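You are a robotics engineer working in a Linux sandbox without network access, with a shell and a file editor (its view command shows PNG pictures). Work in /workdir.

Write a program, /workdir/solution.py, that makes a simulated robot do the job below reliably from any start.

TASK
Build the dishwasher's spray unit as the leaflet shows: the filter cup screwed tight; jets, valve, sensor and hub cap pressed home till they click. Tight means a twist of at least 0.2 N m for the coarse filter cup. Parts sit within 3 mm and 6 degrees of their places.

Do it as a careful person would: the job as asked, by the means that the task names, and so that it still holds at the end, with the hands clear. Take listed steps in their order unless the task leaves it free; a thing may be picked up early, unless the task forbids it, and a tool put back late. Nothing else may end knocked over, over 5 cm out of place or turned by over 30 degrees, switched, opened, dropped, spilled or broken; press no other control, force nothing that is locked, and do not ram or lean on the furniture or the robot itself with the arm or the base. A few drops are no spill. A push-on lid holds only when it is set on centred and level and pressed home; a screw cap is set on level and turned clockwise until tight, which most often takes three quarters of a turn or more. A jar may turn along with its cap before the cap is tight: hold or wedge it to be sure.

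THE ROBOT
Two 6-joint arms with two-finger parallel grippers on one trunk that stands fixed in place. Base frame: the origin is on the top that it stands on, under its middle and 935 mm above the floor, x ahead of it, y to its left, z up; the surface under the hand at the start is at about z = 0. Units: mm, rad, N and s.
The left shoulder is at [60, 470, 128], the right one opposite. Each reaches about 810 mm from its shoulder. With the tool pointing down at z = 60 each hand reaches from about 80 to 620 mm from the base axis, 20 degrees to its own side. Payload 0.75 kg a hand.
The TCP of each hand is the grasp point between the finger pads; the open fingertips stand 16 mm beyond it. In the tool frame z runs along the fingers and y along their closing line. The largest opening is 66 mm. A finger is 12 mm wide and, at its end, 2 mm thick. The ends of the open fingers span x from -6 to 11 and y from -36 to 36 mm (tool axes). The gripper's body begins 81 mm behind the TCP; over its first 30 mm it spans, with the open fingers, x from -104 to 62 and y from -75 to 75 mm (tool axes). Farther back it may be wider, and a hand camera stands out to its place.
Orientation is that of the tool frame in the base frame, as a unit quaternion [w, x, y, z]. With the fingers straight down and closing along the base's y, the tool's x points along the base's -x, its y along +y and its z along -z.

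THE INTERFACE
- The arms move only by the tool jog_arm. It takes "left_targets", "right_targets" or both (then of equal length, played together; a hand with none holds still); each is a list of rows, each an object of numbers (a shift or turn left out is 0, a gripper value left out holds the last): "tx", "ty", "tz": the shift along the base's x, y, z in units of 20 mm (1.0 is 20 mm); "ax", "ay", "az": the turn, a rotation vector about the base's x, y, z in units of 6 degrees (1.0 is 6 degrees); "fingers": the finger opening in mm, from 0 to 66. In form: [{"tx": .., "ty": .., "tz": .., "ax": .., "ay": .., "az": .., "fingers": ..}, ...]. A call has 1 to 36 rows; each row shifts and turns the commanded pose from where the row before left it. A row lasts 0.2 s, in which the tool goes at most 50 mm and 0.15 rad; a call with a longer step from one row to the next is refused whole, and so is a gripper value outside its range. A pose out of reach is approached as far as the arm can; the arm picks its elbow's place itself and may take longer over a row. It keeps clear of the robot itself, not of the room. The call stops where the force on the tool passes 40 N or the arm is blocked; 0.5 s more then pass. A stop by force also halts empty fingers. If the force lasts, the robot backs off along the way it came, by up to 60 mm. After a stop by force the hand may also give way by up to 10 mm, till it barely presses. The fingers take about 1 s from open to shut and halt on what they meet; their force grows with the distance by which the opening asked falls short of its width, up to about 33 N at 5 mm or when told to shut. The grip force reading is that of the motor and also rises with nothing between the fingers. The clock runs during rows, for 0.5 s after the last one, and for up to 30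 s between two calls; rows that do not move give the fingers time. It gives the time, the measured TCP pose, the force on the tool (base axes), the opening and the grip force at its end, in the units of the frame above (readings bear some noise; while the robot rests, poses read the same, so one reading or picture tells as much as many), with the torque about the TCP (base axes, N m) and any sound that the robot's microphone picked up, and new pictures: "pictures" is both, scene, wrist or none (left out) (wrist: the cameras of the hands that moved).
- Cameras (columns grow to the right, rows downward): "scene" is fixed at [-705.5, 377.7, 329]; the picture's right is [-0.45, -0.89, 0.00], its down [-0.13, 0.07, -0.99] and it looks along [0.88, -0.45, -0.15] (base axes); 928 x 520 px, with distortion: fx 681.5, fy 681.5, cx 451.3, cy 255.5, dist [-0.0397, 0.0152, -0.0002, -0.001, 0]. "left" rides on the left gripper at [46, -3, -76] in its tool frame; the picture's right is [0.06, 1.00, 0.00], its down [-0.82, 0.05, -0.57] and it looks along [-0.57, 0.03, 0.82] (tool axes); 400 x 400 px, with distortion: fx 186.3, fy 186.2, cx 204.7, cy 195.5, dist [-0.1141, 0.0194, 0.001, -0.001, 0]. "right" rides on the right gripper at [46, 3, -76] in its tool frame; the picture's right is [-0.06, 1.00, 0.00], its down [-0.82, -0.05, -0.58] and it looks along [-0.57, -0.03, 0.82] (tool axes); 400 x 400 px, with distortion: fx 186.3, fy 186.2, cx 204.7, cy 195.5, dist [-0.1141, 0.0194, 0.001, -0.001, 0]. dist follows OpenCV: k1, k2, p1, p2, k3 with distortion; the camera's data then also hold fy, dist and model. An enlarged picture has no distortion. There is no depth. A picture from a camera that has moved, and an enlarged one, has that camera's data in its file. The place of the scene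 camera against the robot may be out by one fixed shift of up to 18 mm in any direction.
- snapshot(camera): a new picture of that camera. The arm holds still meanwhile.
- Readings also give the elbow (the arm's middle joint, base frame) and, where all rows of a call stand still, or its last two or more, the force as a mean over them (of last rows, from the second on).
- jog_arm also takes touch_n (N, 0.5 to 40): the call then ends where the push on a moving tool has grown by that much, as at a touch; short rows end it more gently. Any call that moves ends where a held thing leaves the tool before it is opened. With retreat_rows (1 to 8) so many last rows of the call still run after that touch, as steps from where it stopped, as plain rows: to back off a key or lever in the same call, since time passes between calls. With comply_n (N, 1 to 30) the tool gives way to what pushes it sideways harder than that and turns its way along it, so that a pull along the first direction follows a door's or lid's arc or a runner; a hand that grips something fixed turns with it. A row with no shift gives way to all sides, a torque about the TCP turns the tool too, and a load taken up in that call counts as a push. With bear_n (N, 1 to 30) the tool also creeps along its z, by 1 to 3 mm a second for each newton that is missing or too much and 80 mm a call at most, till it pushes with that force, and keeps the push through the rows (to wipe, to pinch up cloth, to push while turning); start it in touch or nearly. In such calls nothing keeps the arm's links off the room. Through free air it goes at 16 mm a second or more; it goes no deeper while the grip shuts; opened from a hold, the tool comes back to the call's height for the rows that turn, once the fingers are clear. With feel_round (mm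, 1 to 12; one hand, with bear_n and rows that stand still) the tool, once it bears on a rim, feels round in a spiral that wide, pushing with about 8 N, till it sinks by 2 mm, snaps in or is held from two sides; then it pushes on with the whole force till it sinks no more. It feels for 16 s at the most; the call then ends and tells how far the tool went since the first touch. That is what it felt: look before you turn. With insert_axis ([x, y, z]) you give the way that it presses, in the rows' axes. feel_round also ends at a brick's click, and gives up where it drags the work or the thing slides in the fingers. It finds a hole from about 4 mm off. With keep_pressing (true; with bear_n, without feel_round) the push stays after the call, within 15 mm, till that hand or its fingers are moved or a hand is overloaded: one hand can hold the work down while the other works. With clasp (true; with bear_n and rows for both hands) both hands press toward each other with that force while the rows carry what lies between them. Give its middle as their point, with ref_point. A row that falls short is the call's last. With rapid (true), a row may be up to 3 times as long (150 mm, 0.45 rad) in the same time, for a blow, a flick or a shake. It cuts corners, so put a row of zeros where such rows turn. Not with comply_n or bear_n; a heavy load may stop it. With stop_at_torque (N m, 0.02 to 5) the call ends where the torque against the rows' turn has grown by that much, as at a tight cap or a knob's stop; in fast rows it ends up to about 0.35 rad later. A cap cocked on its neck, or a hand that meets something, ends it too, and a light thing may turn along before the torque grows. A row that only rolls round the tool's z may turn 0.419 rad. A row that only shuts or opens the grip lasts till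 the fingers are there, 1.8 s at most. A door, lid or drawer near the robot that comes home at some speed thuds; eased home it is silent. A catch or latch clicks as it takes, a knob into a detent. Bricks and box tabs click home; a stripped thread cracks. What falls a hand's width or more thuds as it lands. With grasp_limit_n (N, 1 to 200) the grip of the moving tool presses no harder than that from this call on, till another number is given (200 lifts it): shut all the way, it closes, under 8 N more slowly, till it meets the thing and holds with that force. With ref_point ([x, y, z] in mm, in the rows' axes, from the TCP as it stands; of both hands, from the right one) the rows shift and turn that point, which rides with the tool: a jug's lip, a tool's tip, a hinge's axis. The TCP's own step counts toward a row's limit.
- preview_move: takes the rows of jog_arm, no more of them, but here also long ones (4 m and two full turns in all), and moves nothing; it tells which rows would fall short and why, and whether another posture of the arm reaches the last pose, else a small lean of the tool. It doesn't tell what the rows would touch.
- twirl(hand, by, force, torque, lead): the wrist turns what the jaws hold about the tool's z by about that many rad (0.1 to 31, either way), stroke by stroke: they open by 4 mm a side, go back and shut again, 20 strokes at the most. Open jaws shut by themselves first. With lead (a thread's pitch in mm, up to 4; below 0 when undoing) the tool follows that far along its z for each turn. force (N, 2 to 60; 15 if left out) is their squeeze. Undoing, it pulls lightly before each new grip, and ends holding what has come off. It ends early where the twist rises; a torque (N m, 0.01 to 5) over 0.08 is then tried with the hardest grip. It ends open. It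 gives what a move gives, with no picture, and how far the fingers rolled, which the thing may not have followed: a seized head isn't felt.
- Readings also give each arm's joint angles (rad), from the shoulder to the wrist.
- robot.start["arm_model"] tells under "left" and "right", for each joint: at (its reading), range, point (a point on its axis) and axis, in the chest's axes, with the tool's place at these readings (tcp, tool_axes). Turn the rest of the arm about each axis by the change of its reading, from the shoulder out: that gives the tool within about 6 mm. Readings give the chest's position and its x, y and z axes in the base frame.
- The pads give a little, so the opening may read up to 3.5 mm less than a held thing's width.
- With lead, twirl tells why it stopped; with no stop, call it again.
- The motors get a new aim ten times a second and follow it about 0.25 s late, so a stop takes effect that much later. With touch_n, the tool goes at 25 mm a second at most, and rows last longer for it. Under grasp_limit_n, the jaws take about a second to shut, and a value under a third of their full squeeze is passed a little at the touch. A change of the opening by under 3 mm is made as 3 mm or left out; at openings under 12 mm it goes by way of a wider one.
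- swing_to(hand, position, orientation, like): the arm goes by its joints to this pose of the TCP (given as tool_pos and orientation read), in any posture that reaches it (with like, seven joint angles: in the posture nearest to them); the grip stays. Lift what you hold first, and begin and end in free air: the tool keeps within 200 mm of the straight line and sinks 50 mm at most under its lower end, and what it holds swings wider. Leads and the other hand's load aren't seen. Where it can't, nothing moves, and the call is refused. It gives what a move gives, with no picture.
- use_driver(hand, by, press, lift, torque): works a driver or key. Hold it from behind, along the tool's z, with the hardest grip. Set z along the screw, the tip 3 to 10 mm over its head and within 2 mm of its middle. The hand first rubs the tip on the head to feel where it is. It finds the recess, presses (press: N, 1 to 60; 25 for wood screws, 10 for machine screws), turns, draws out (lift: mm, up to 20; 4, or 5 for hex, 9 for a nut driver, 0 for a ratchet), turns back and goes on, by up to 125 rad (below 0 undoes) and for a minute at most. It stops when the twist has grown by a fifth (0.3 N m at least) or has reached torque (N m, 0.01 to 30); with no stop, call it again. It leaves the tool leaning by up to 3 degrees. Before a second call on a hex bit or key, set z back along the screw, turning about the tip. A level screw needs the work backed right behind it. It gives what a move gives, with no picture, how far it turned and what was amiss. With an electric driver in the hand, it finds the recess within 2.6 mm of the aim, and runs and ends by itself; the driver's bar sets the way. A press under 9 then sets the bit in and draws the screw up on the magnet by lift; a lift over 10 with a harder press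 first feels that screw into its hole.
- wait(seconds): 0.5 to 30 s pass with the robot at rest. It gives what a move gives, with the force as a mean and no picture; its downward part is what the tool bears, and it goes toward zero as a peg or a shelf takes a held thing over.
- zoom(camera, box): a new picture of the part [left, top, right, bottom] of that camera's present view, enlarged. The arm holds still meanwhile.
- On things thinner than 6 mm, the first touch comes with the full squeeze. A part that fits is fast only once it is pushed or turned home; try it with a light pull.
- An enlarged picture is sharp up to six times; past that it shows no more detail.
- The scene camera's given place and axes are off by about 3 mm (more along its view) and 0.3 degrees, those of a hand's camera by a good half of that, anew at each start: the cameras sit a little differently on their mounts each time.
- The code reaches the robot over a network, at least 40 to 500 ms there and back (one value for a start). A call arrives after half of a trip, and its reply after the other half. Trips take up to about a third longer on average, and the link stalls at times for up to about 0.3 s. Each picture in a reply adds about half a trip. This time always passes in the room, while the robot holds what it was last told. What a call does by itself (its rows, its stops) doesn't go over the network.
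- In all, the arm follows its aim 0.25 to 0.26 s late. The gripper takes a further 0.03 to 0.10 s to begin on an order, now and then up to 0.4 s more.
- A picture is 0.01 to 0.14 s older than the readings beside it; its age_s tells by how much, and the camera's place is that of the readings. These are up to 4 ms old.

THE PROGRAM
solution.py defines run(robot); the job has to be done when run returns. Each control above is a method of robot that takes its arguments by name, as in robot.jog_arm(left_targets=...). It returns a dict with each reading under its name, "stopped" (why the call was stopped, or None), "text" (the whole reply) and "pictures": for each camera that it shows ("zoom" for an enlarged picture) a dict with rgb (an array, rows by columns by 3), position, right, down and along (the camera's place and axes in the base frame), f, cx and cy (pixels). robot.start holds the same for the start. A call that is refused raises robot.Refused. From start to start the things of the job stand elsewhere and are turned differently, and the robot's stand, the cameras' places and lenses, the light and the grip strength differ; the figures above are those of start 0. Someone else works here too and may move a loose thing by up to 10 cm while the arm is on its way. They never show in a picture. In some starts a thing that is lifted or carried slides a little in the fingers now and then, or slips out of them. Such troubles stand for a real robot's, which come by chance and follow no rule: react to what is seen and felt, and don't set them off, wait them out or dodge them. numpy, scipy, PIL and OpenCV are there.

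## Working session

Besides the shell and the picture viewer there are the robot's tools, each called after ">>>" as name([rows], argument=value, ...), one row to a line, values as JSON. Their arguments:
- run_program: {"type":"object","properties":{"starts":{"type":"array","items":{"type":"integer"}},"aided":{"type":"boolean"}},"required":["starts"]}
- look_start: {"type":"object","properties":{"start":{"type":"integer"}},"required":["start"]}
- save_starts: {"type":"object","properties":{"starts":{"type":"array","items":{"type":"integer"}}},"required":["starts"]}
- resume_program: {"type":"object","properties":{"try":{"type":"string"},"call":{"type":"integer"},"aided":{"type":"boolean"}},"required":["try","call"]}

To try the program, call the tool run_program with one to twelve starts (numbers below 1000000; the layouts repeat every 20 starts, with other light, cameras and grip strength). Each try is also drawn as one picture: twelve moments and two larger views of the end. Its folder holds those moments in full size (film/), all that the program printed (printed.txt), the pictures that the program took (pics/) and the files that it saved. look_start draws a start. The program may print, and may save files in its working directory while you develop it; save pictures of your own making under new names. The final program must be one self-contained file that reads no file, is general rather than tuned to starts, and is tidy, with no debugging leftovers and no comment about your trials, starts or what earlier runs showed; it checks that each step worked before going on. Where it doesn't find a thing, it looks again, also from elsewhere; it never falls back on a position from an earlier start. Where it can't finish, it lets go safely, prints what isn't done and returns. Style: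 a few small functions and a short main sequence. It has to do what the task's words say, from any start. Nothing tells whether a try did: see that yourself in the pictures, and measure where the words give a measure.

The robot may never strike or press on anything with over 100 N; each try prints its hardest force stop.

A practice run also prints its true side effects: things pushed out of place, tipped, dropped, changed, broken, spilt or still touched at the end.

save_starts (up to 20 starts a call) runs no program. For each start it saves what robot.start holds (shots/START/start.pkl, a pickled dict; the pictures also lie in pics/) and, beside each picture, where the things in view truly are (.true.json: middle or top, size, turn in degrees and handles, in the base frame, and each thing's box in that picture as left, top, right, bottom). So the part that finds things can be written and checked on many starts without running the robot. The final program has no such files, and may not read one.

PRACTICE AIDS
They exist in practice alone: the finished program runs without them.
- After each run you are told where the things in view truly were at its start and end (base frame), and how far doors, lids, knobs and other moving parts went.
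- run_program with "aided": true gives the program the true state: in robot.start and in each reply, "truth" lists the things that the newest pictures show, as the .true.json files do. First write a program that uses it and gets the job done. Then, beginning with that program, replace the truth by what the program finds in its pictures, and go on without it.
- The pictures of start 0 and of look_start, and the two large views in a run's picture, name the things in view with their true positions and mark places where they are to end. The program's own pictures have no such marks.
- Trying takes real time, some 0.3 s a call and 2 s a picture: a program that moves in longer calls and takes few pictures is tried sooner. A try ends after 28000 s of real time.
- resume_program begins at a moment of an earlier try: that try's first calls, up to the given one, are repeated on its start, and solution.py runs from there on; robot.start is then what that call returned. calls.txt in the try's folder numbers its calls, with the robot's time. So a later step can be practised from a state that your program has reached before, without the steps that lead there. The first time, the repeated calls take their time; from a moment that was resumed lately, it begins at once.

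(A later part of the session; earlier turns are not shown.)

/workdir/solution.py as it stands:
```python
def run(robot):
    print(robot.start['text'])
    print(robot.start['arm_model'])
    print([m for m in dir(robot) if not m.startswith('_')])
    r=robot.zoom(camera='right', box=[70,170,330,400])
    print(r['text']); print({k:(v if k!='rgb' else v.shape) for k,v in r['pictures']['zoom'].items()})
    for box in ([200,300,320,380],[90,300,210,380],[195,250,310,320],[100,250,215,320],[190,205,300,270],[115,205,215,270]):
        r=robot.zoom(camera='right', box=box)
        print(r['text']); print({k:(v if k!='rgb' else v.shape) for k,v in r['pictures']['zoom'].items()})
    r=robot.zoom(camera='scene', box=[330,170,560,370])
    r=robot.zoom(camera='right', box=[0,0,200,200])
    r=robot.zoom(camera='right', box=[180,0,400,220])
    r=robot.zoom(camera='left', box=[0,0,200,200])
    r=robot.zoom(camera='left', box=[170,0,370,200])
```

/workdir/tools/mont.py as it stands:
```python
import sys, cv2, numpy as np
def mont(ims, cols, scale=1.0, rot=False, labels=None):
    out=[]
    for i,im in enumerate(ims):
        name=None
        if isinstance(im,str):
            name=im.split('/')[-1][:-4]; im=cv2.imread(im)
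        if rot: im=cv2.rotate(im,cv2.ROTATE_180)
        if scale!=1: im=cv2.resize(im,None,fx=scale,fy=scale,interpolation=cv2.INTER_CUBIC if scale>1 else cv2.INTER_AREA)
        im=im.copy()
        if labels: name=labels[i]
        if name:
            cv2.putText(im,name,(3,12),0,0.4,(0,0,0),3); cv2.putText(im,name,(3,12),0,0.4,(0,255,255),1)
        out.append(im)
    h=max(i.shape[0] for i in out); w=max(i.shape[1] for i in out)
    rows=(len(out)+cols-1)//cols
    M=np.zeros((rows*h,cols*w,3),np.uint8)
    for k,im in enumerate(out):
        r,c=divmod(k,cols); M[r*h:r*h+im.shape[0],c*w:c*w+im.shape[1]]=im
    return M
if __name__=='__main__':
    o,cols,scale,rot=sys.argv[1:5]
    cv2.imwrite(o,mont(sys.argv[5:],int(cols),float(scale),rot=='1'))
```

View /workdir/tmp/a.png

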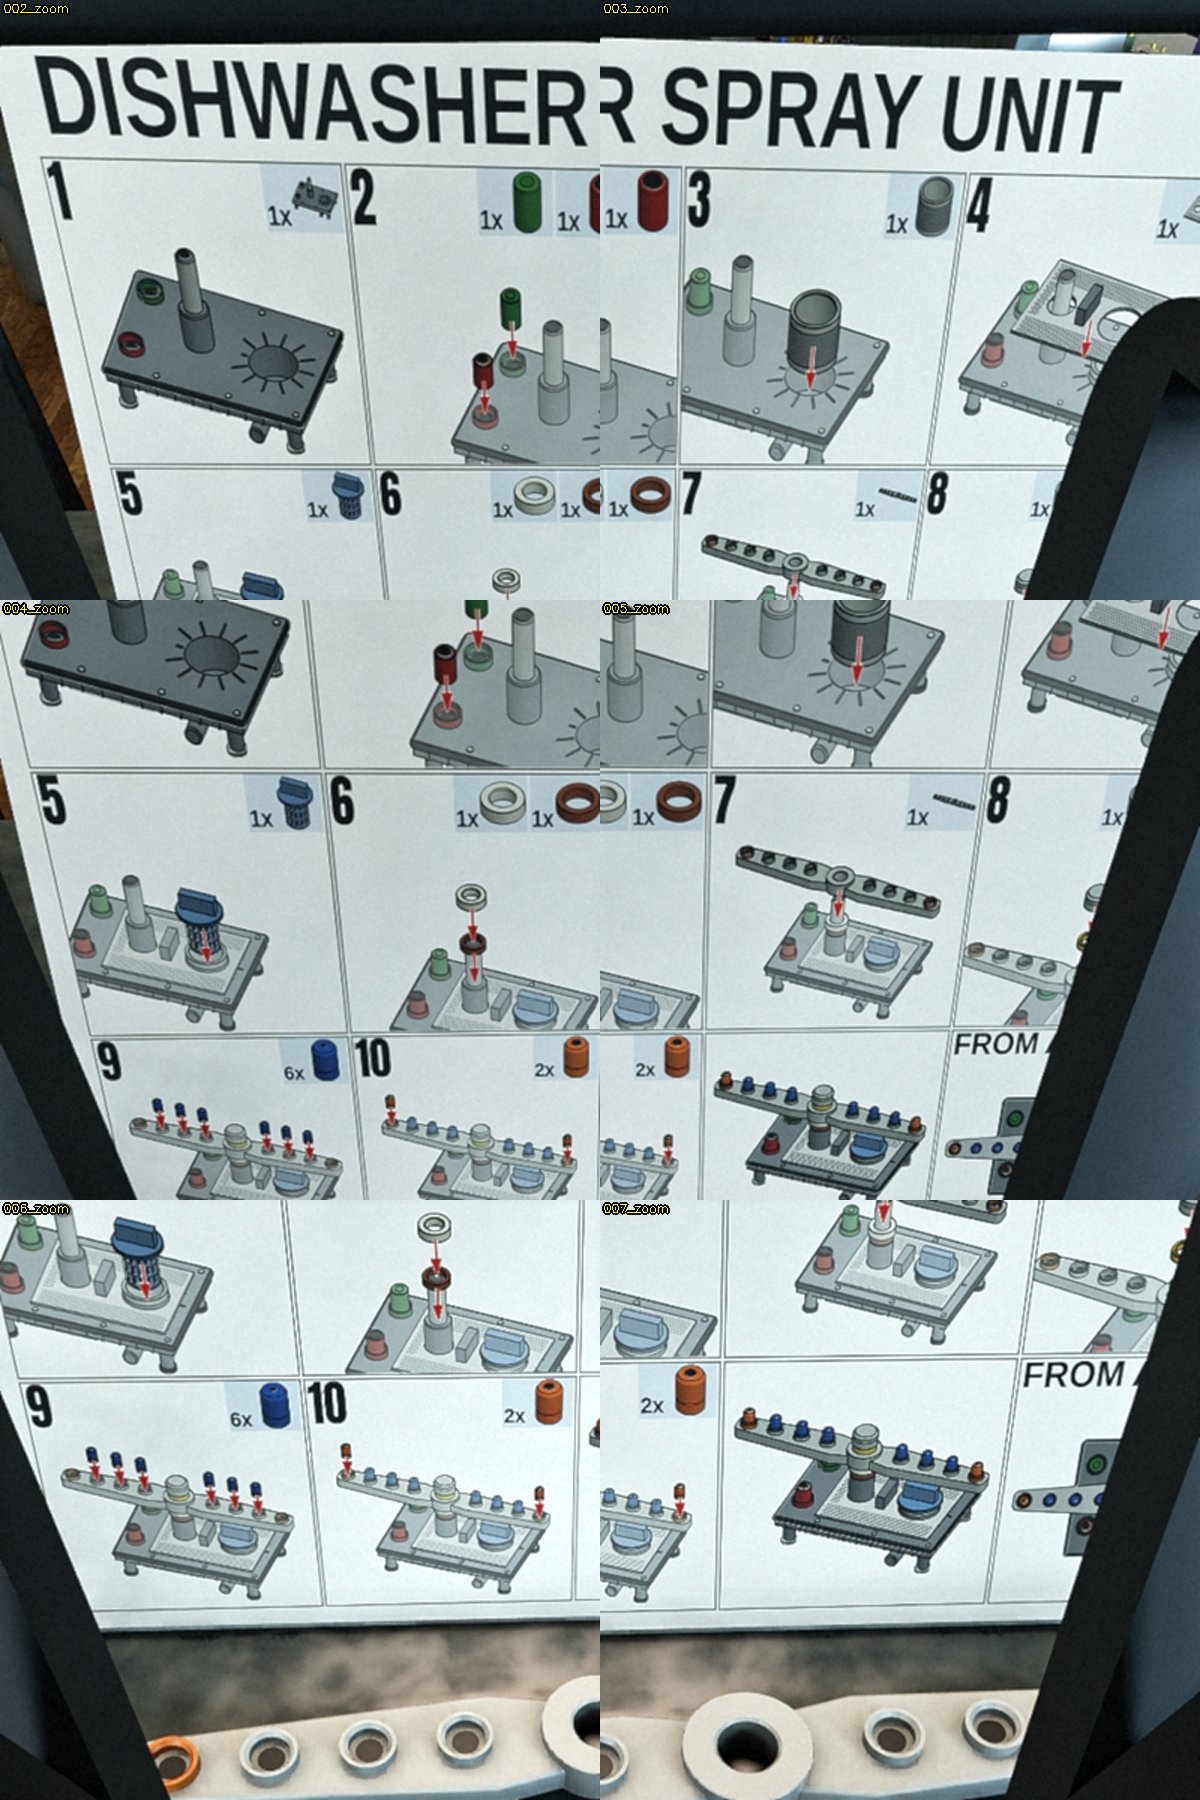

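View /workdir/tmp/b.png

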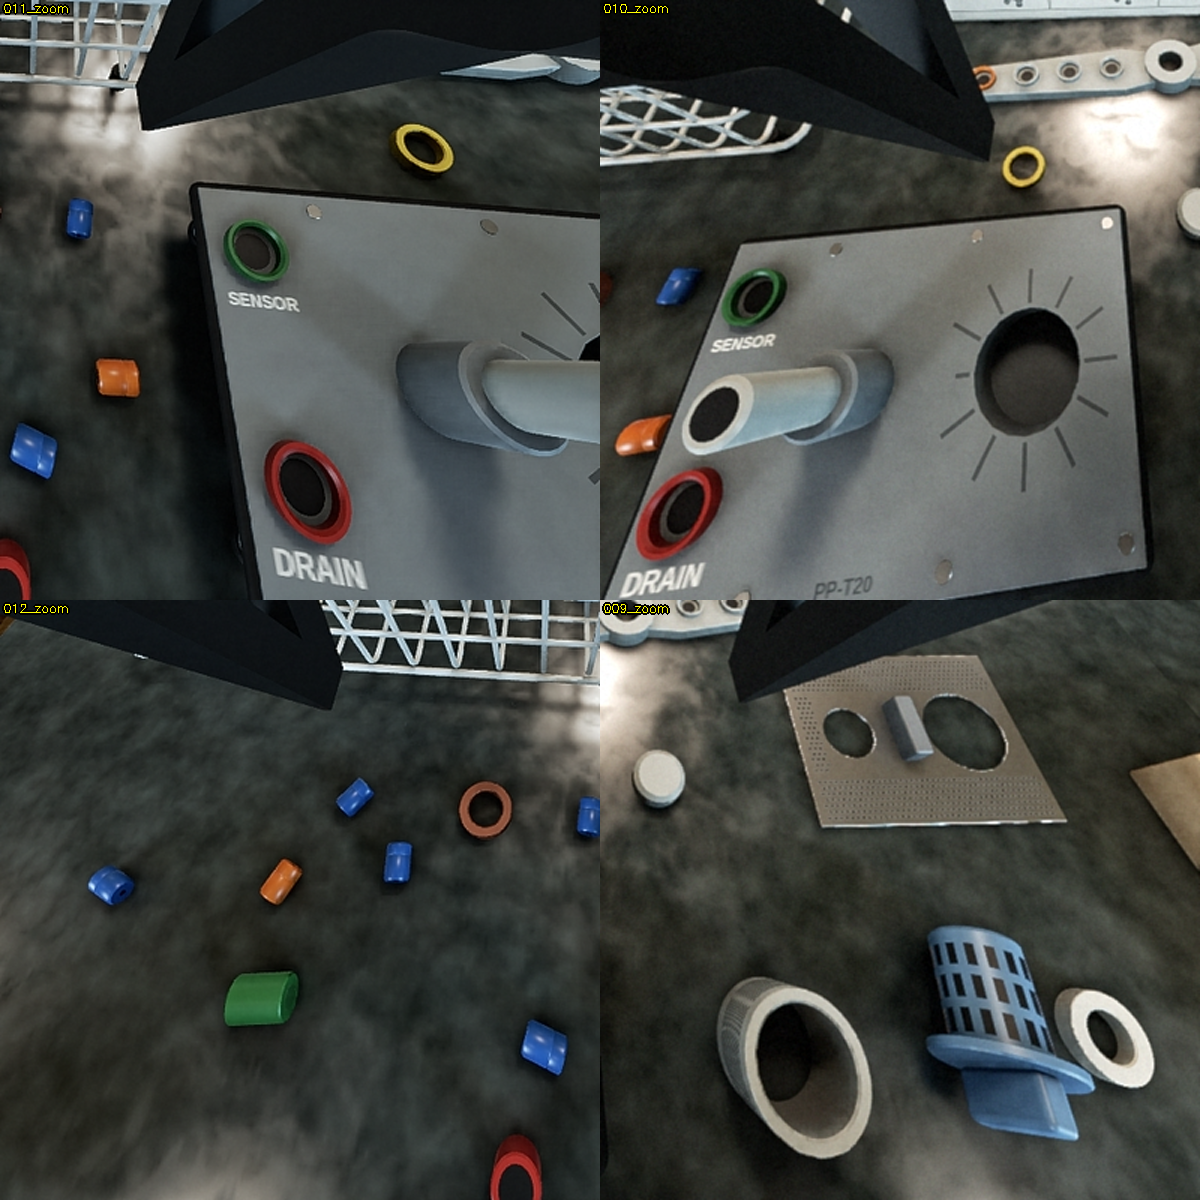

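```bash
cd /workdir; cat > tools/lay.py <<'E'
import json,collections
D=collections.defaultdict(list)
for s in range(20):
    seen=set()
    for c in ('scene','left','right'):
        for t in json.load(open(f'shots/{s}/pics/000_{c}.true.json'))['things']:
            k=(t['name'],tuple(t.get('centre',t.get('top'))))
            if k in seen: continue
            seen.add(k); D[t['name']].append((s,t))
for n,l in D.items():
    print('==',n,len(l),set(tuple(t['size']) for s,t in l), set(k for s,t in l for k in t))
    print('; '.join('%d:%d,%d,%d y%d t%d'%(s,*t['centre'],t['yaw'],t['tilt']) for s,t in l))
E
python3 tools/lay.py; python3 tools/mont.py tmp/a.png 4 0.5 0 shots/{0..19}/pics/000_scene.png;  python3 tools/mont.py tmp/b.png 4 1 1 shots/{1..8}/pics/000_{left,right}.png
```

```text
== dishwasher sump 20 {(220.0, 157.0, 135.0)} {'centre', 'tilt', 'name', 'size', 'yaw', 'box', 'foot_top_z'}
0:299,-115,67 y-90 t0; 1:252,-54,67 y-178 t0; 2:253,-112,67 y-135 t0; 3:294,-103,67 y127 t0; 4:274,-113,67 y-89 t0; 5:289,-125,67 y-17 t0; 6:247,-92,67 y43 t0; 7:291,-112,67 y-89 t0; 8:248,-79,67 y-104 t0; 9:261,-129,67 y-170 t0; 10:247,-134,67 y3 t0; 11:286,-87,67 y-89 t0; 12:257,-123,67 y-100 t0; 13:298,-117,67 y-97 t0; 14:235,-102,67 y93 t0; 15:223,-119,67 y-167 t0; 16:250,-99,67 y-101 t0; 17:269,-121,67 y-75 t0; 18:254,-106,67 y94 t0; 19:300,-115,67 y-90 t0
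== fine filter tube 20 {(52.0, 52.0, 47.0)} {'centre', 'tilt', 'name', 'size', 'yaw', 'box', 'foot_top_z'}
0:248,-315,23 y-54 t0; 1:410,-244,23 y-7 t0; 2:257,-306,23 y-59 t0; 3:236,-299,23 y176 t0; 4:416,-303,23 y115 t0; 5:277,-278,23 y-89 t0; 6:334,-267,23 y-87 t0; 7:320,-272,23 y104 t0; 8:326,-269,23 y126 t0; 9:381,-303,23 y126 t0; 10:332,-273,23 y-89 t0; 11:243,-330,23 y-77 t0; 12:256,-412,23 y79 t0; 13:233,-289,23 y150 t0; 14:269,-285,23 y13 t0; 15:269,-275,23 y31 t0; 16:398,-200,23 y-72 t0; 17:299,-302,23 y-68 t0; 18:429,-207,23 y-168 t0; 19:257,-278,23 y152 t0
== flat strainer 20 {(158.0, 118.0, 21.0)} {'centre', 'tilt', 'name', 'size', 'yaw', 'box', 'foot_top_z'}
0:395,-461,10 y-94 t0; 1:393,-444,10 y-89 t0; 2:394,-422,10 y-91 t0; 3:389,-432,10 y-87 t0; 4:407,-478,10 y-80 t0; 5:389,-432,10 y-87 t0; 6:384,-433,10 y-92 t0; 7:423,-473,10 y-94 t0; 8:373,-462,10 y-73 t0; 9:391,-450,10 y-85 t0; 10:376,-434,10 y-96 t0; 11:409,-468,10 y-93 t0; 12:399,-453,10 y-90 t0; 13:407,-442,10 y-82 t0; 14:389,-432,10 y-87 t0; 15:372,-435,10 y-99 t0; 16:376,-472,10 y-87 t0; 17:397,-462,10 y178 t0; 18:394,-451,10 y-81 t0; 19:393,-428,10 y-85 t0
== hub seal 20 {(32.0, 30.0, 8.0)} {'centre', 'tilt', 'name', 'size', 'yaw', 'box', 'foot_top_z'}
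0:365,116,4 y113 t0; 1:402,-65,4 y-161 t0; 2:366,104,4 y-3 t0; 3:252,237,4 y28 t0; 4:336,255,4 y172 t0; 5:376,69,4 y-6 t0; 6:309,124,4 y90 t0; 7:357,60,4 y-21 t0; 8:402,326,4 y49 t0; 9:246,265,4 y-94 t0; 10:244,228,4 y147 t0; 11:369,95,4 y-164 t0; 12:291,64,4 y-6 t0; 13:325,39,4 y45 t0; 14:397,242,4 y39 t0; 15:303,71,4 y9 t0; 16:382,191,4 y-66 t0; 17:392,43,4 y-176 t0; 18:248,184,4 y30 t0; 19:396,284,4 y57 t0
== bearing ring 20 {(36.0, 34.0, 10.0)} {'centre', 'tilt', 'name', 'size', 'yaw', 'box', 'foot_top_z'}
0:234,-484,5 y-91 t0; 1:238,-473,5 y-75 t0; 2:243,-488,5 y-92 t0; 3:230,-397,5 y-81 t0; 4:235,-463,5 y-86 t0; 5:233,-474,5 y-93 t0; 6:241,-468,5 y-67 t0; 7:235,-466,5 y-100 t0; 8:233,-489,5 y-141 t0; 9:239,-456,5 y-92 t0; 10:257,-452,5 y-99 t0; 11:284,-246,5 y-176 t0; 12:238,-319,5 y82 t0; 13:233,-480,5 y-90 t0; 14:233,-480,5 y-90 t0; 15:259,-480,5 y-82 t0; 16:270,-293,5 y105 t0; 17:249,-469,5 y-88 t0; 18:449,-327,5 y101 t0; 19:293,-452,5 y-84 t0
== bare spray arm 20 {(340.0, 44.0, 18.0)} {'centre', 'tilt', 'name', 'size', 'yaw', 'box', 'foot_top_z'}
0:502,-278,9 y-89 t0; 1:503,-229,9 y-88 t0; 2:499,-223,9 y-89 t0; 3:493,-230,9 y-91 t0; 4:523,-257,9 y-91 t0; 5:495,-239,9 y-92 t0; 6:492,-198,9 y-91 t0; 7:495,-205,9 y-91 t0; 8:493,-230,9 y-91 t0; 9:508,-216,9 y-85 t0; 10:505,-312,9 y-90 t0; 11:537,-245,9 y-91 t0; 12:509,-251,9 y-91 t0; 13:517,-229,9 y-91 t0; 14:498,-208,9 y-87 t0; 15:495,-228,9 y-90 t0; 16:503,-278,9 y-89 t0; 17:495,-204,9 y-85 t0; 18:527,-232,9 y-85 t0; 19:511,-212,9 y-94 t0
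== thrust ring 19 {(30.0, 29.0, 8.0)} {'centre', 'tilt', 'name', 'size', 'yaw', 'box', 'foot_top_z'}
0:425,-157,4 y-156 t0; 1:245,-202,4 y-140 t0; 3:311,-285,4 y-99 t0; 4:346,-311,4 y73 t0; 5:411,-287,4 y108 t0; 6:429,-219,4 y166 t0; 7:412,-265,4 y-80 t0; 8:413,-248,4 y-33 t0; 9:434,-175,4 y-50 t0; 10:444,-134,4 y55 t0; 11:431,-199,4 y-105 t0; 12:327,-284,4 y16 t0; 13:344,-277,4 y-100 t0; 14:284,-476,4 y158 t0; 15:412,-250,4 y33 t0; 16:427,-75,4 y-98 t0; 17:335,44,4 y4 t0; 18:288,-269,4 y-133 t0; 19:419,-176,4 y-102 t0
== drain check valve 20 {(20.0, 20.0, 24.0)} {'centre', 'tilt', 'name', 'size', 'yaw', 'box', 'foot_top_z'}
0:221,86,12 y-88 t0; 1:220,76,12 y-95 t0; 2:228,69,12 y-97 t0; 3:230,63,12 y-95 t0; 4:226,105,12 y-76 t0; 5:229,42,12 y-88 t0; 6:223,87,12 y-89 t0; 7:229,87,12 y-96 t0; 8:222,78,12 y-98 t0; 9:226,42,12 y-72 t0; 10:228,75,12 y-90 t0; 11:221,74,12 y-70 t0; 12:227,58,12 y-88 t0; 13:224,72,12 y-87 t0; 14:229,108,12 y-63 t0; 15:222,81,12 y-99 t0; 16:220,96,12 y-97 t0; 17:229,120,12 y-74 t0; 18:225,118,12 y-84 t0; 19:225,67,12 y-112 t0
== water sensor 20 {(20.0, 20.0, 28.0)} {'centre', 'tilt', 'name', 'size', 'yaw', 'box', 'foot_top_z'}
0:265,218,10 y98 t90; 1:317,128,10 y142 t90; 2:431,-135,10 y-44 t90; 3:303,141,10 y40 t90; 4:351,73,10 y177 t90; 5:283,35,10 y134 t90; 6:330,198,10 y-123 t90; 7:293,100,10 y-64 t90; 8:283,224,10 y104 t90; 9:308,33,10 y-63 t90; 10:334,103,10 y48 t90; 11:352,220,10 y59 t90; 12:387,321,10 y169 t90; 13:276,208,10 y-156 t90; 14:386,-248,10 y165 t90; 15:369,170,10 y-118 t90; 16:348,67,10 y12 t90; 17:282,61,10 y-134 t90; 18:368,170,10 y63 t90; 19:253,234,10 y115 t90
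== coarse filter cup 20 {(58.0, 58.0, 70.0)} {'centre', 'tilt', 'name', 'size', 'yaw', 'box', 'foot_top_z'}
0:248,-417,26 y-49 t78; 1:259,-327,26 y80 t78; 2:287,-403,35 y-90 t0; 3:417,-307,26 y-81 t78; 4:265,-348,26 y51 t78; 5:287,-383,26 y15 t78; 6:245,-375,26 y112 t78; 7:226,-375,26 y163 t78; 8:266,-275,26 y-13 t78; 9:258,-392,35 y-90 t0; 10:241,-336,26 y-127 t78; 11:213,-428,26 y-157 t78; 12:392,-316,26 y-158 t78; 13:292,-414,35 y-89 t0; 14:255,-369,35 y-112 t0; 15:237,-380,26 y158 t78; 16:239,-370,26 y88 t78; 17:243,-394,35 y-67 t0; 18:237,-423,35 y-88 t0; 19:231,-344,26 y117 t78
== wash jet 101 {(14.0, 14.0, 19.0)} {'centre', 'tilt', 'name', 'size', 'yaw', 'box', 'foot_top_z'}
0:304,330,7 y71 t90; 0:366,53,7 y-7 t90; 0:365,199,7 y-37 t90; 0:262,76,7 y-105 t90; 0:331,164,7 y7 t90; 1:66,32,7 y-75 t90; 1:387,64,7 y77 t90; 1:182,125,7 y135 t90; 1:380,207,7 y-58 t90; 1:372,148,7 y143 t90; 2:256,174,7 y-62 t90; 2:352,323,7 y-7 t90; 2:122,295,7 y-153 t90; 2:274,360,7 y5 t90; 2:275,103,7 y48 t90; 2:312,238,7 y-93 t90; 3:454,-33,7 y-9 t90; 3:351,157,7 y60 t90; 3:275,314,7 y7 t90; 3:399,61,7 y-83 t90; 3:307,183,7 y0 t90; 4:462,-41,7 y11 t90; 4:306,66,7 y115 t90; 4:275,105,7 y-6 t90; 4:343,163,7 y65 t90; 4:457,-158,7 y140 t90; 5:413,13,7 y112 t90; 5:354,142,7 y-108 t90; 5:287,186,7 y77 t90; 5:346,228,7 y124 t90; 5:347,188,7 y119 t90; 6:307,306,7 y34 t90; 6:407,15,7 y28 t90; 6:385,104,7 y6 t90; 6:265,83,7 y23 t90; 6:406,-59,7 y-6 t90; 7:98,-76,7 y136 t90; 7:314,249,7 y-175 t90; 7:299,57,7 y162 t90; 7:322,207,7 y-61 t90; 7:324,154,7 y90 t90; 8:297,299,7 y137 t90; 8:362,146,7 y26 t90; 8:379,9,7 y151 t90; 8:392,243,7 y-144 t90; 8:408,-147,7 y-33 t90; 9:412,-115,7 y-153 t90; 9:334,157,7 y23 t90; 9:290,333,7 y113 t90; 9:363,48,7 y51 t90; 9:232,115,7 y68 t90; 10:166,17,7 y42 t90; 10:288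,-23,7 y10 t90; 10:46,130,7 y134 t90; 10:247,33,7 y80 t90; 10:321,19,7 y-59 t90; 11:104,-76,7 y-172 t90; 11:262,153,7 y74 t90; 11:110,86,7 y-134 t90; 11:398,197,7 y-132 t90; 11:267,349,7 y-53 t90; 12:362,67,7 y24 t90; 12:400,259,7 y-55 t90; 12:168,189,7 y149 t90; 12:242,222,7 y22 t90; 12:249,334,7 y140 t90; 13:369,160,7 y-110 t90; 13:318,230,7 y-116 t90; 13:136,198,7 y-122 t90; 13:278,56,7 y91 t90; 13:330,92,7 y58 t90; 14:320,50,7 y-141 t90; 14:353,89,7 y176 t90; 14:173,40,7 y136 t90; 14:364,149,7 y-89 t90; 14:376,-30,7 y-32 t90; 15:335,27,7 y38 t90; 15:325,191,7 y-2 t90; 15:388,-14,7 y-147 t90; 15:368,104,7 y170 t90; 15:231,288,7 y115 t90; 16:300,94,7 y-175 t90; 16:343,373,7 y121 t90; 16:226,205,7 y89 t90; 16:356,317,7 y60 t90; 16:317,170,7 y-53 t90; 17:266,127,7 y0 t90; 17:260,330,7 y119 t90; 17:166,46,7 y101 t90; 17:245,173,7 y60 t90; 17:396,144,7 y60 t90; 18:414,319,7 y-62 t90; 18:405,-15,7 y-178 t90; 18:391,56,7 y-37 t90; 18:379,251,7 y-56 t90; 18:318,47,7 y104 t90; 19:164,-106,7 y-163 t90; 19:342,187,7 y113 t90; 19:363,344,7 y-154 t90; 19:335,134,7 y-108 t90; 19:412,193,7 y-42 t90
== drive jet 20 {(14.0, 14.0, 19.0)} {'centre', 'tilt', 'name', 'size', 'yaw', 'box', 'foot_top_z'}
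0:293,36,7 y-87 t90; 1:296,57,7 y160 t90; 2:356,154,7 y81 t90; 3:254,115,7 y-118 t90; 4:303,174,7 y19 t90; 5:334,325,7 y-169 t90; 6:263,164,7 y160 t90; 7:379,144,7 y-127 t90; 8:266,132,7 y163 t90; 9:375,0,7 y-176 t90; 10:349,184,7 y-124 t90; 11:268,58,7 y71 t90; 12:410,-155,7 y65 t90; 13:304,132,7 y108 t90; 14:328,233,7 y-51 t90; 15:392,-75,7 y81 t90; 16:305,220,7 y-86 t90; 17:372,94,7 y151 t90; 18:306,158,7 y-1 t90; 19:359,34,7 y2 t90
```

View /workdir/tmp/a.png

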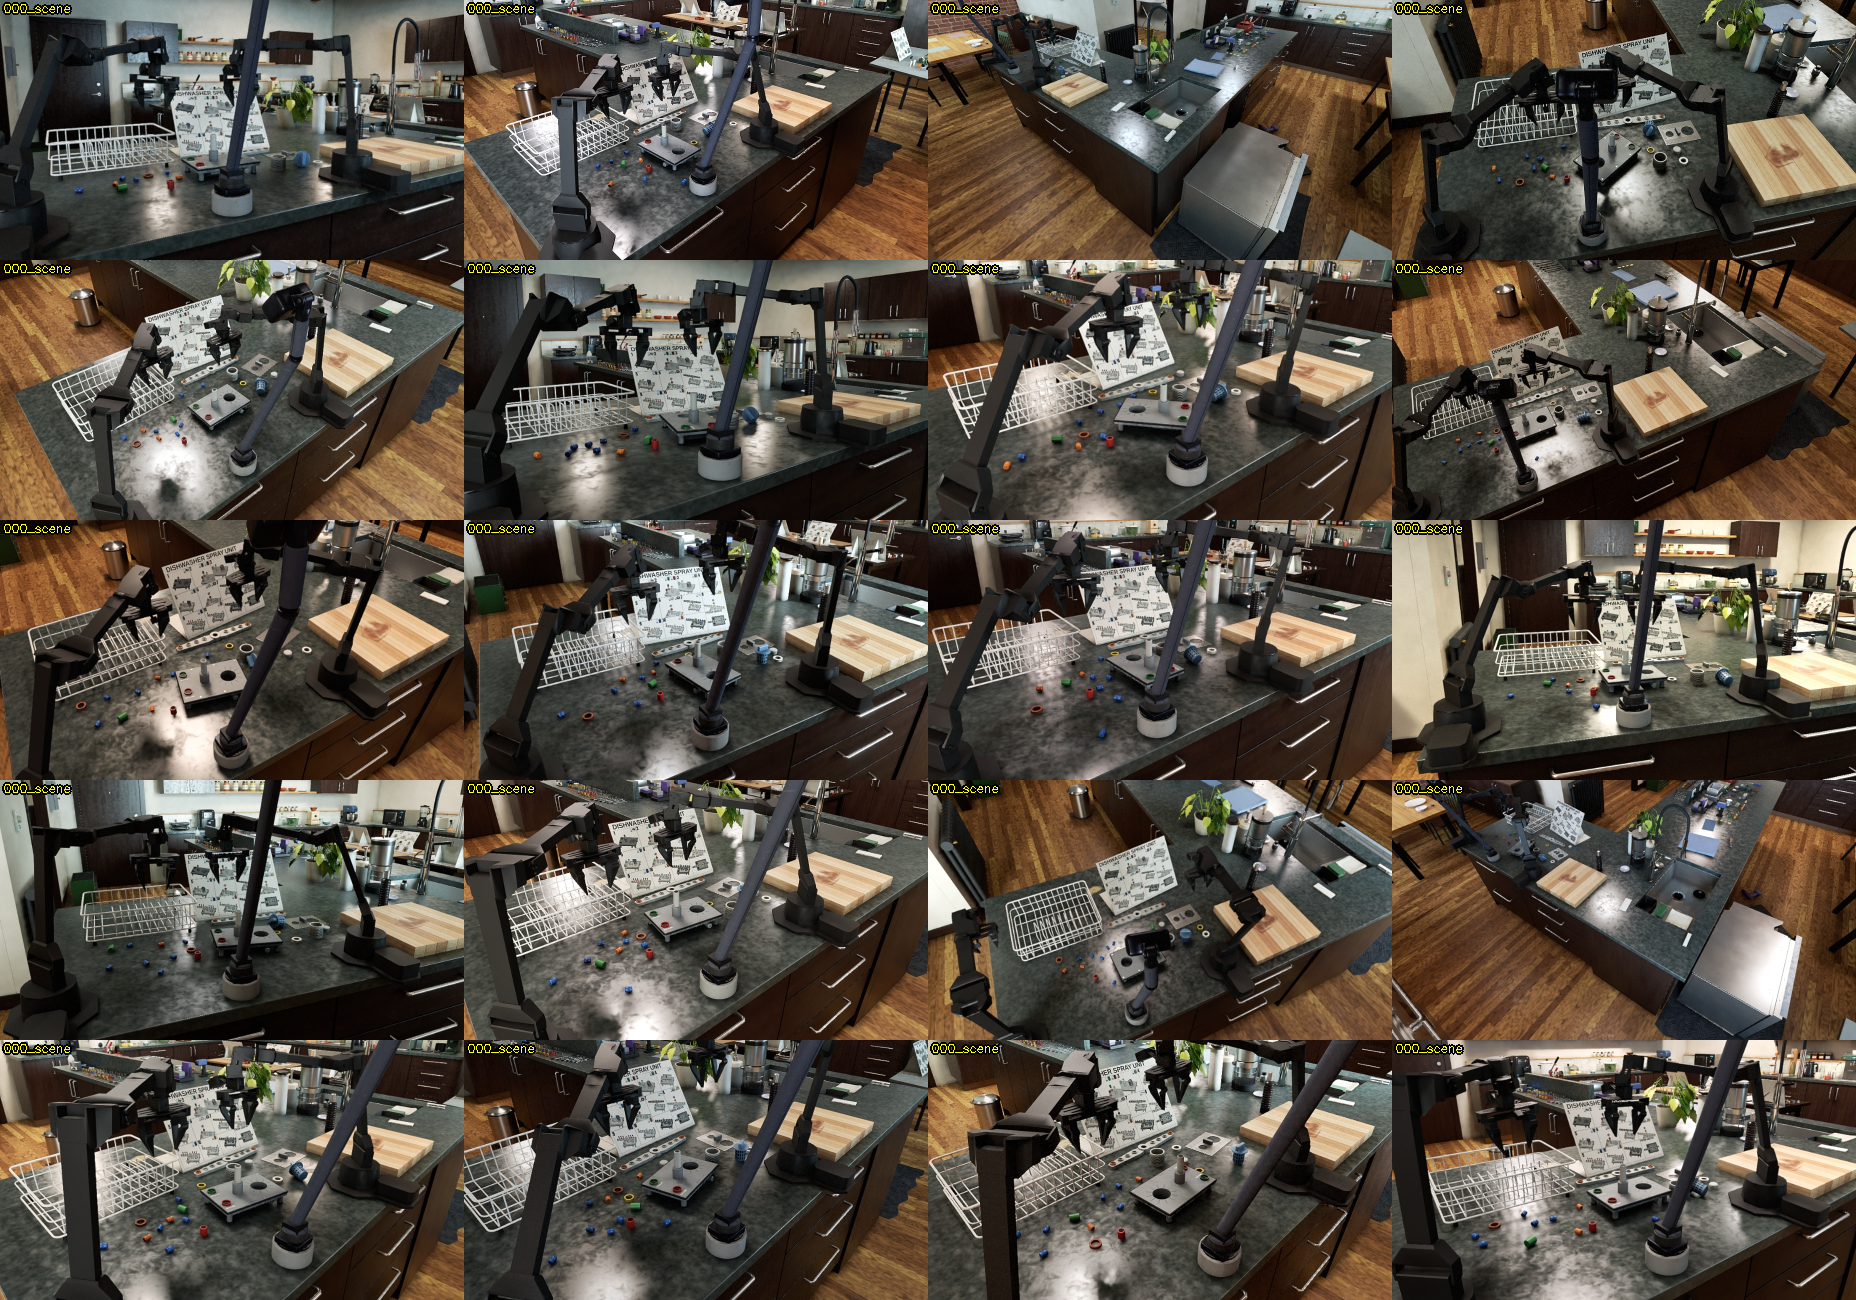

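View /workdir/tmp/b.png

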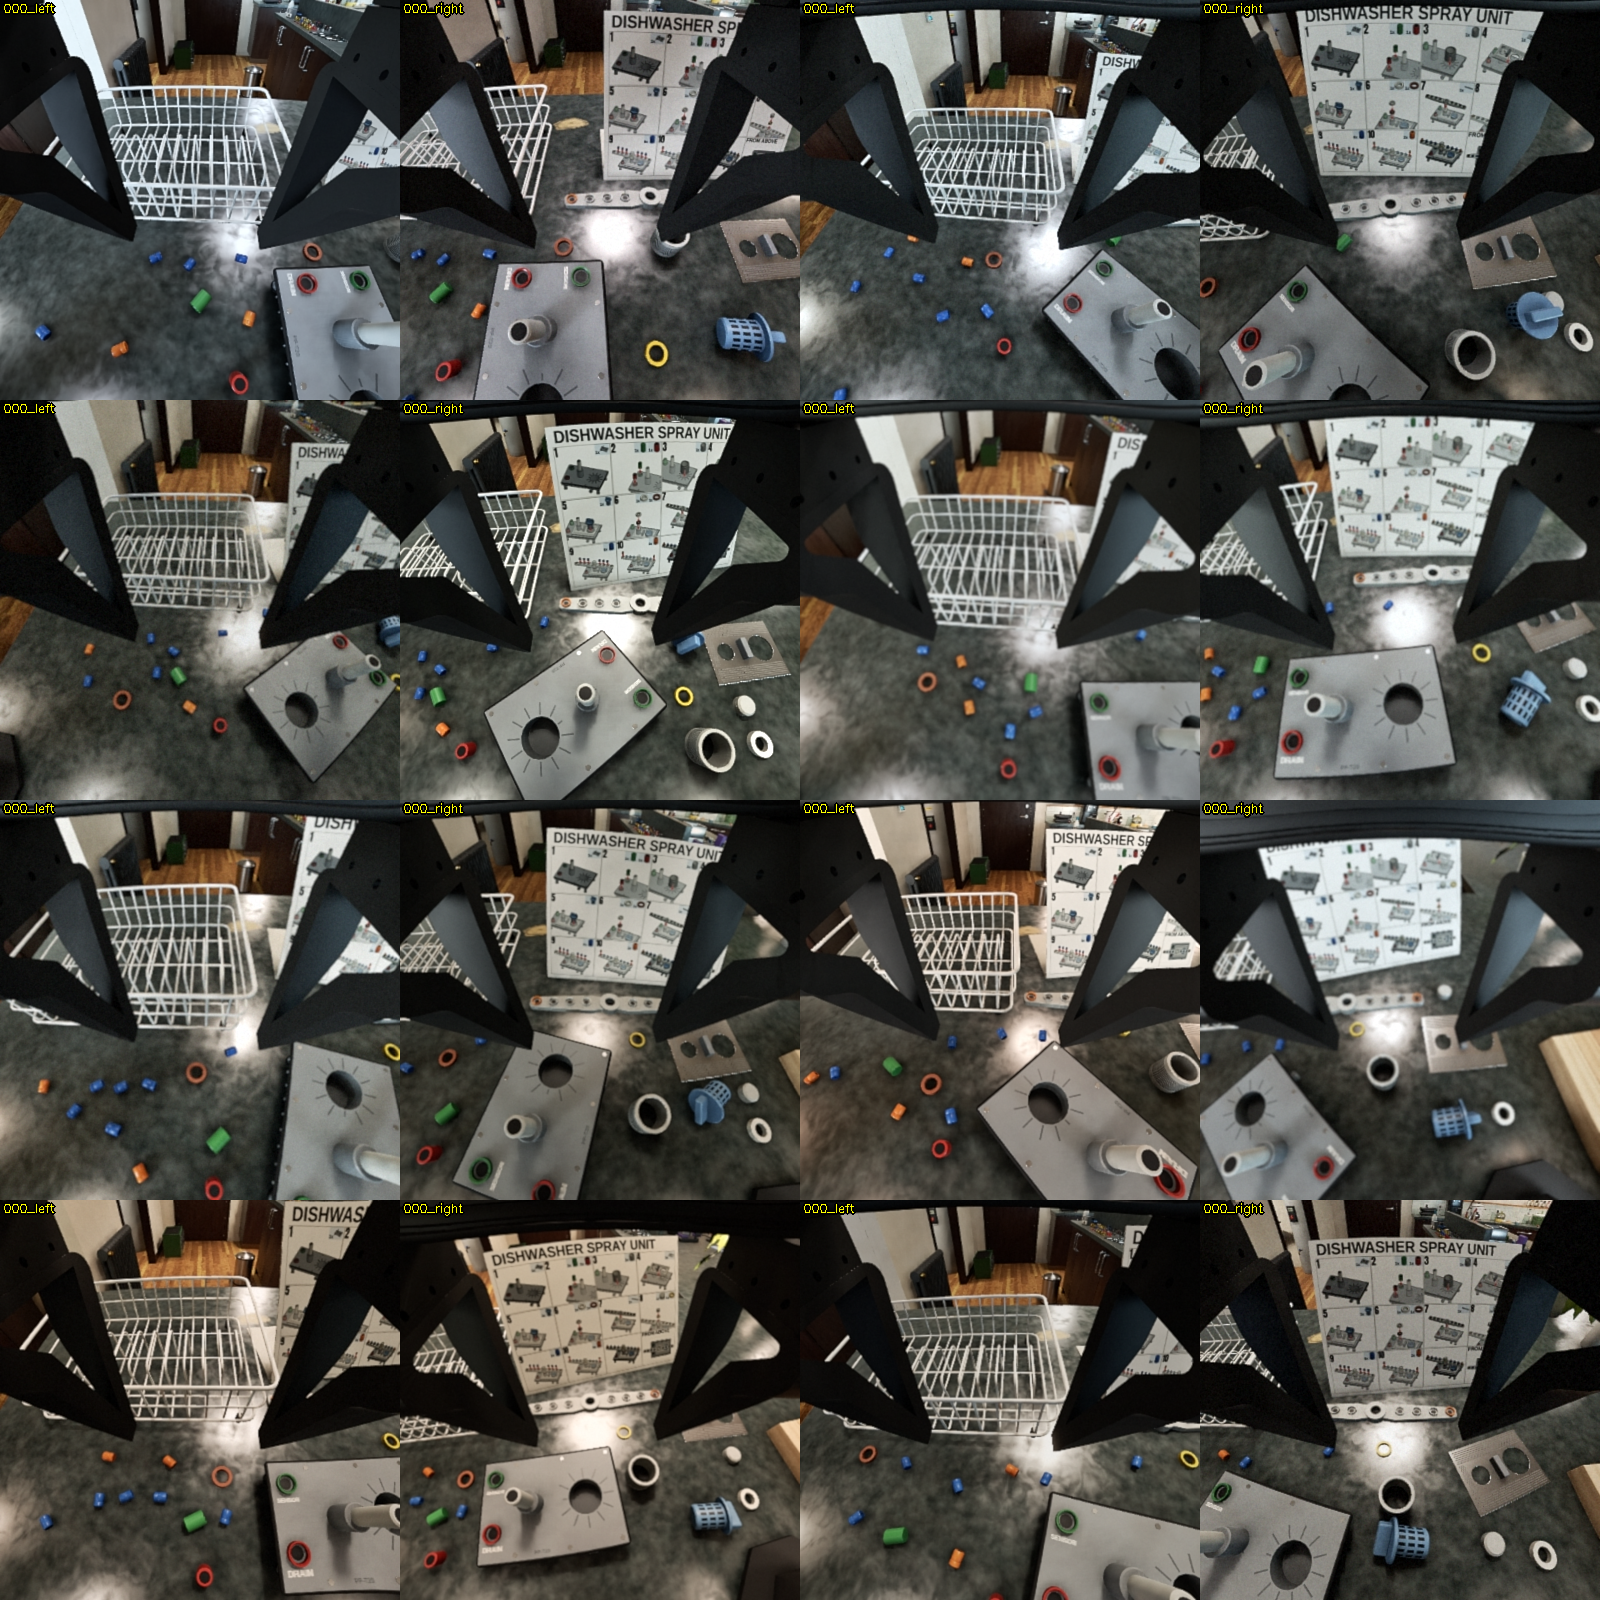

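```bash
cd /workdir; mkdir -p src; cat > src/kin0.py <<'E'
import time, pickle
import cv2
import numpy as np
from scipy.spatial.transform import Rotation as Rot
X,Y,Z=np.eye(3)
SIDE={'left':-1.0,'right':1.0}
LOW=np.array([-3.054,-1.815,0.035,-3.054,-1.832,-3.054]); HIGH=np.array([3.054,1.221,3.106,3.054,2.199,3.054])
UPPER,BEND,FORE,TOOL=305.9,0.1962,300.0,199.8
def turn(axis,a): return Rot.from_rotvec(np.asarray(axis,float)*a).as_matrix()
def unit(v): v=np.asarray(v,float); return v/np.linalg.norm(v)
def shoulder(h): return np.array([60.,-470*SIDE[h],128.])
def fk(h,q):
    s=SIDE[h]
    R=turn(Z,s*q[0])@turn(Y,q[1]); p=shoulder(h)+R@turn(Y,BEND)@Z*UPPER
    R=R@turn(Y,q[2]); p=p+R@Z*FORE
    R=R@turn(Z,s*q[3])@turn(Y,q[4])@turn(Z,s*q[5])
    return p+R@Z*TOOL,R
def ik(h,p,R):
    s=SIDE[h]; w=np.asarray(p)-R[:,2]*TOOL-shoulder(h); d=np.linalg.norm(w)
    if d>UPPER+FORE: return []
    az=np.arctan2(w[1],w[0])
    e=np.arccos((d*d-UPPER**2-FORE**2)/(2*UPPER*FORE))
    q2=np.arctan2(np.hypot(w[0],w[1]),w[2])-np.arctan2(FORE*np.sin(e),UPPER+FORE*np.cos(e))-BEND
    q3=e+BEND
    W=(turn(Z,az)@turn(Y,q2+q3)).T@R
    out=[]
    for f in (1,-1):
        q=np.array([s*az,q2,q3,s*np.arctan2(f*W[1,2],f*W[0,2]),f*np.arccos(np.clip(W[2,2],-1,1)),s*np.arctan2(f*W[2,1],-f*W[2,0])])
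        if (q>LOW).all() and (q<HIGH).all(): out.append(q)
    return out
DOWN=np.diag([-1.,1,-1])
def att(yaw,tilt=0):
    "yaw deg: heading of -x tool; tilt>0: fingers point along heading (camera under)"
    return turn(Z,np.radians(yaw))@turn(Y,-np.radians(tilt))@DOWN
def q2R(q): return Rot.from_quat([q[1],q[2],q[3],q[0]]).as_matrix()
def R2q(R): x,y,z,w=Rot.from_matrix(R).as_quat(); return [float(w),float(x),float(y),float(z)]
def j6(q): return np.delete(np.asarray(q,float),2)
class Rec:
    def __init__(s,robot):
        s.robot=robot; s.last=dict(robot.start); s.log=[('start',{},s.strip(robot.start),time.time())]; s.Refused=robot.Refused; s.start=robot.start
    def strip(s,r):
        r=dict(r); r['pictures']={c:{k:v for k,v in p.items() if k!='rgb'} for c,p in r.get('pictures',{}).items()}; return r
    def __getattr__(s,n):
        def f(**kw):
            r=getattr(s.robot,n)(**kw); s.last.update(r); s.log.append((n,kw,s.strip(r),time.time())); return r
        return f
    def save(s): pickle.dump(s.log,open('log.pkl','wb'))
    def pose(s,h): return np.array(s.last[h+'_tool_pos'],float),q2R(s.last[h+'_orientation'])
    def swing(s,h,p,R):
        q=ik(h,p,R)
        try:
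            kw={'like':[float(v) for v in np.insert(q[0],2,0)]} if q else {}
            r=s.swing_to(hand=h,position=[float(v) for v in p],orientation=R2q(R),**kw)
            p1,R1=s.pose(h)
            print(len(s.log)-1,'swing',h,np.round(p),'err',np.round(p1-p,1),np.round(np.degrees(Rot.from_matrix(R1@R.T).as_rotvec()),1),r['stopped'],'F',r[h+'_ft_force'],'t',r['clock'],'real %.1f'%(s.log[-1][3]-s.log[-2][3]))
            return True
        except s.Refused as e:
            print('refused',h,p,len(q),e); return False
    def jog(s,h,d=(0,0,0),rv=(0,0,0),n=None,fingers=None,still=0,**kw):
        d=np.asarray(d,float); rv=np.asarray(rv,float)
        if n is None: n=int(max(1,np.ceil(np.linalg.norm(d)/30),np.ceil(np.linalg.norm(rv)/0.12)))
        row=dict(zip(('tx','ty','tz','ax','ay','az'),[float(v) for v in np.r_[d/20/n,np.degrees(rv)/6/n]]))
        if fingers is not None: row['fingers']=fingers
        p0,R0=s.pose(h)
        r=s.jog_arm(**{h+'_targets':[row]*n+[{'tx':0}]*still},**kw); p1,R1=s.pose(h)
        print(len(s.log)-1,'jog',h,np.round(d,1),'moved',np.round(p1-p0,1),'at',p1,np.round(np.degrees(Rot.from_matrix(R1@R0.T).as_rotvec()),1),r['stopped'],'F',r[h+'_ft_force'],'op',r[h+'_opening'],'t',r['clock'],'real %.1f'%(s.log[-1][3]-s.log[-2][3]), {k:v for k,v in r.items() if 'sound' in k or 'heard' in k} or '')
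        return r
E
cat > src/e1.py <<'E'
def run(robot):
    b=Rec(robot)
    try: main(b)
    finally: b.save()
def main(b):
    for h in SIDE: print(fk(h,j6(b.last[h+'_joint angles'])),b.pose(h))
    r=b.jog('left',(0,150,0)); print(r['text']); print(list(r))
    for d in [(0,0,0),(0,0,0),(1,0,0),(1,0,0),(1,0,0),(1,0,0),(1,0,0),(-1,0,0),(-1,0,0),(-1,0,0),(-1,0,0),(-1,0,0),(0,0,-2),(0,0,-2),(0,0,-2),(0,0,-2),(0,0,2),(0,0,2),(0,0,2),(0,0,2),(0,5,0),(0,5,0),(0,-5,0),(0,-5,0)]:
        b.jog('right',d)
    for p,R in [((330,-115,230),att(0,-30)),((300,-115,230),att(55,-20)),((300,-115,230),att(100,-20)),((250,-150,220),att(200,-35)),((250,-200,200),att(55,10))]:
        if b.swing('right',np.array(p),R):
            r=b.snapshot(camera='right'); print('snap real %.1f'%(b.log[-1][3]-b.log[-2][3]))
    print(r['text'],r.get('truth'))
    b.zoom(camera='scene',box=[330,100,600,370])
    b.swing('right',np.array((400,-330,200)),att(10,0))
    b.snapshot(camera='right')
    b.zoom(camera='right',box=[120,200,280,380])
    b.swing('left',np.array((330,190,80)),att(-45,-20))
    b.snapshot(camera='left')
    b.zoom(camera='scene',box=[150,200,350,400])
E
cat src/kin0.py src/e1.py > solution.py
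```

```text
(no output)
```

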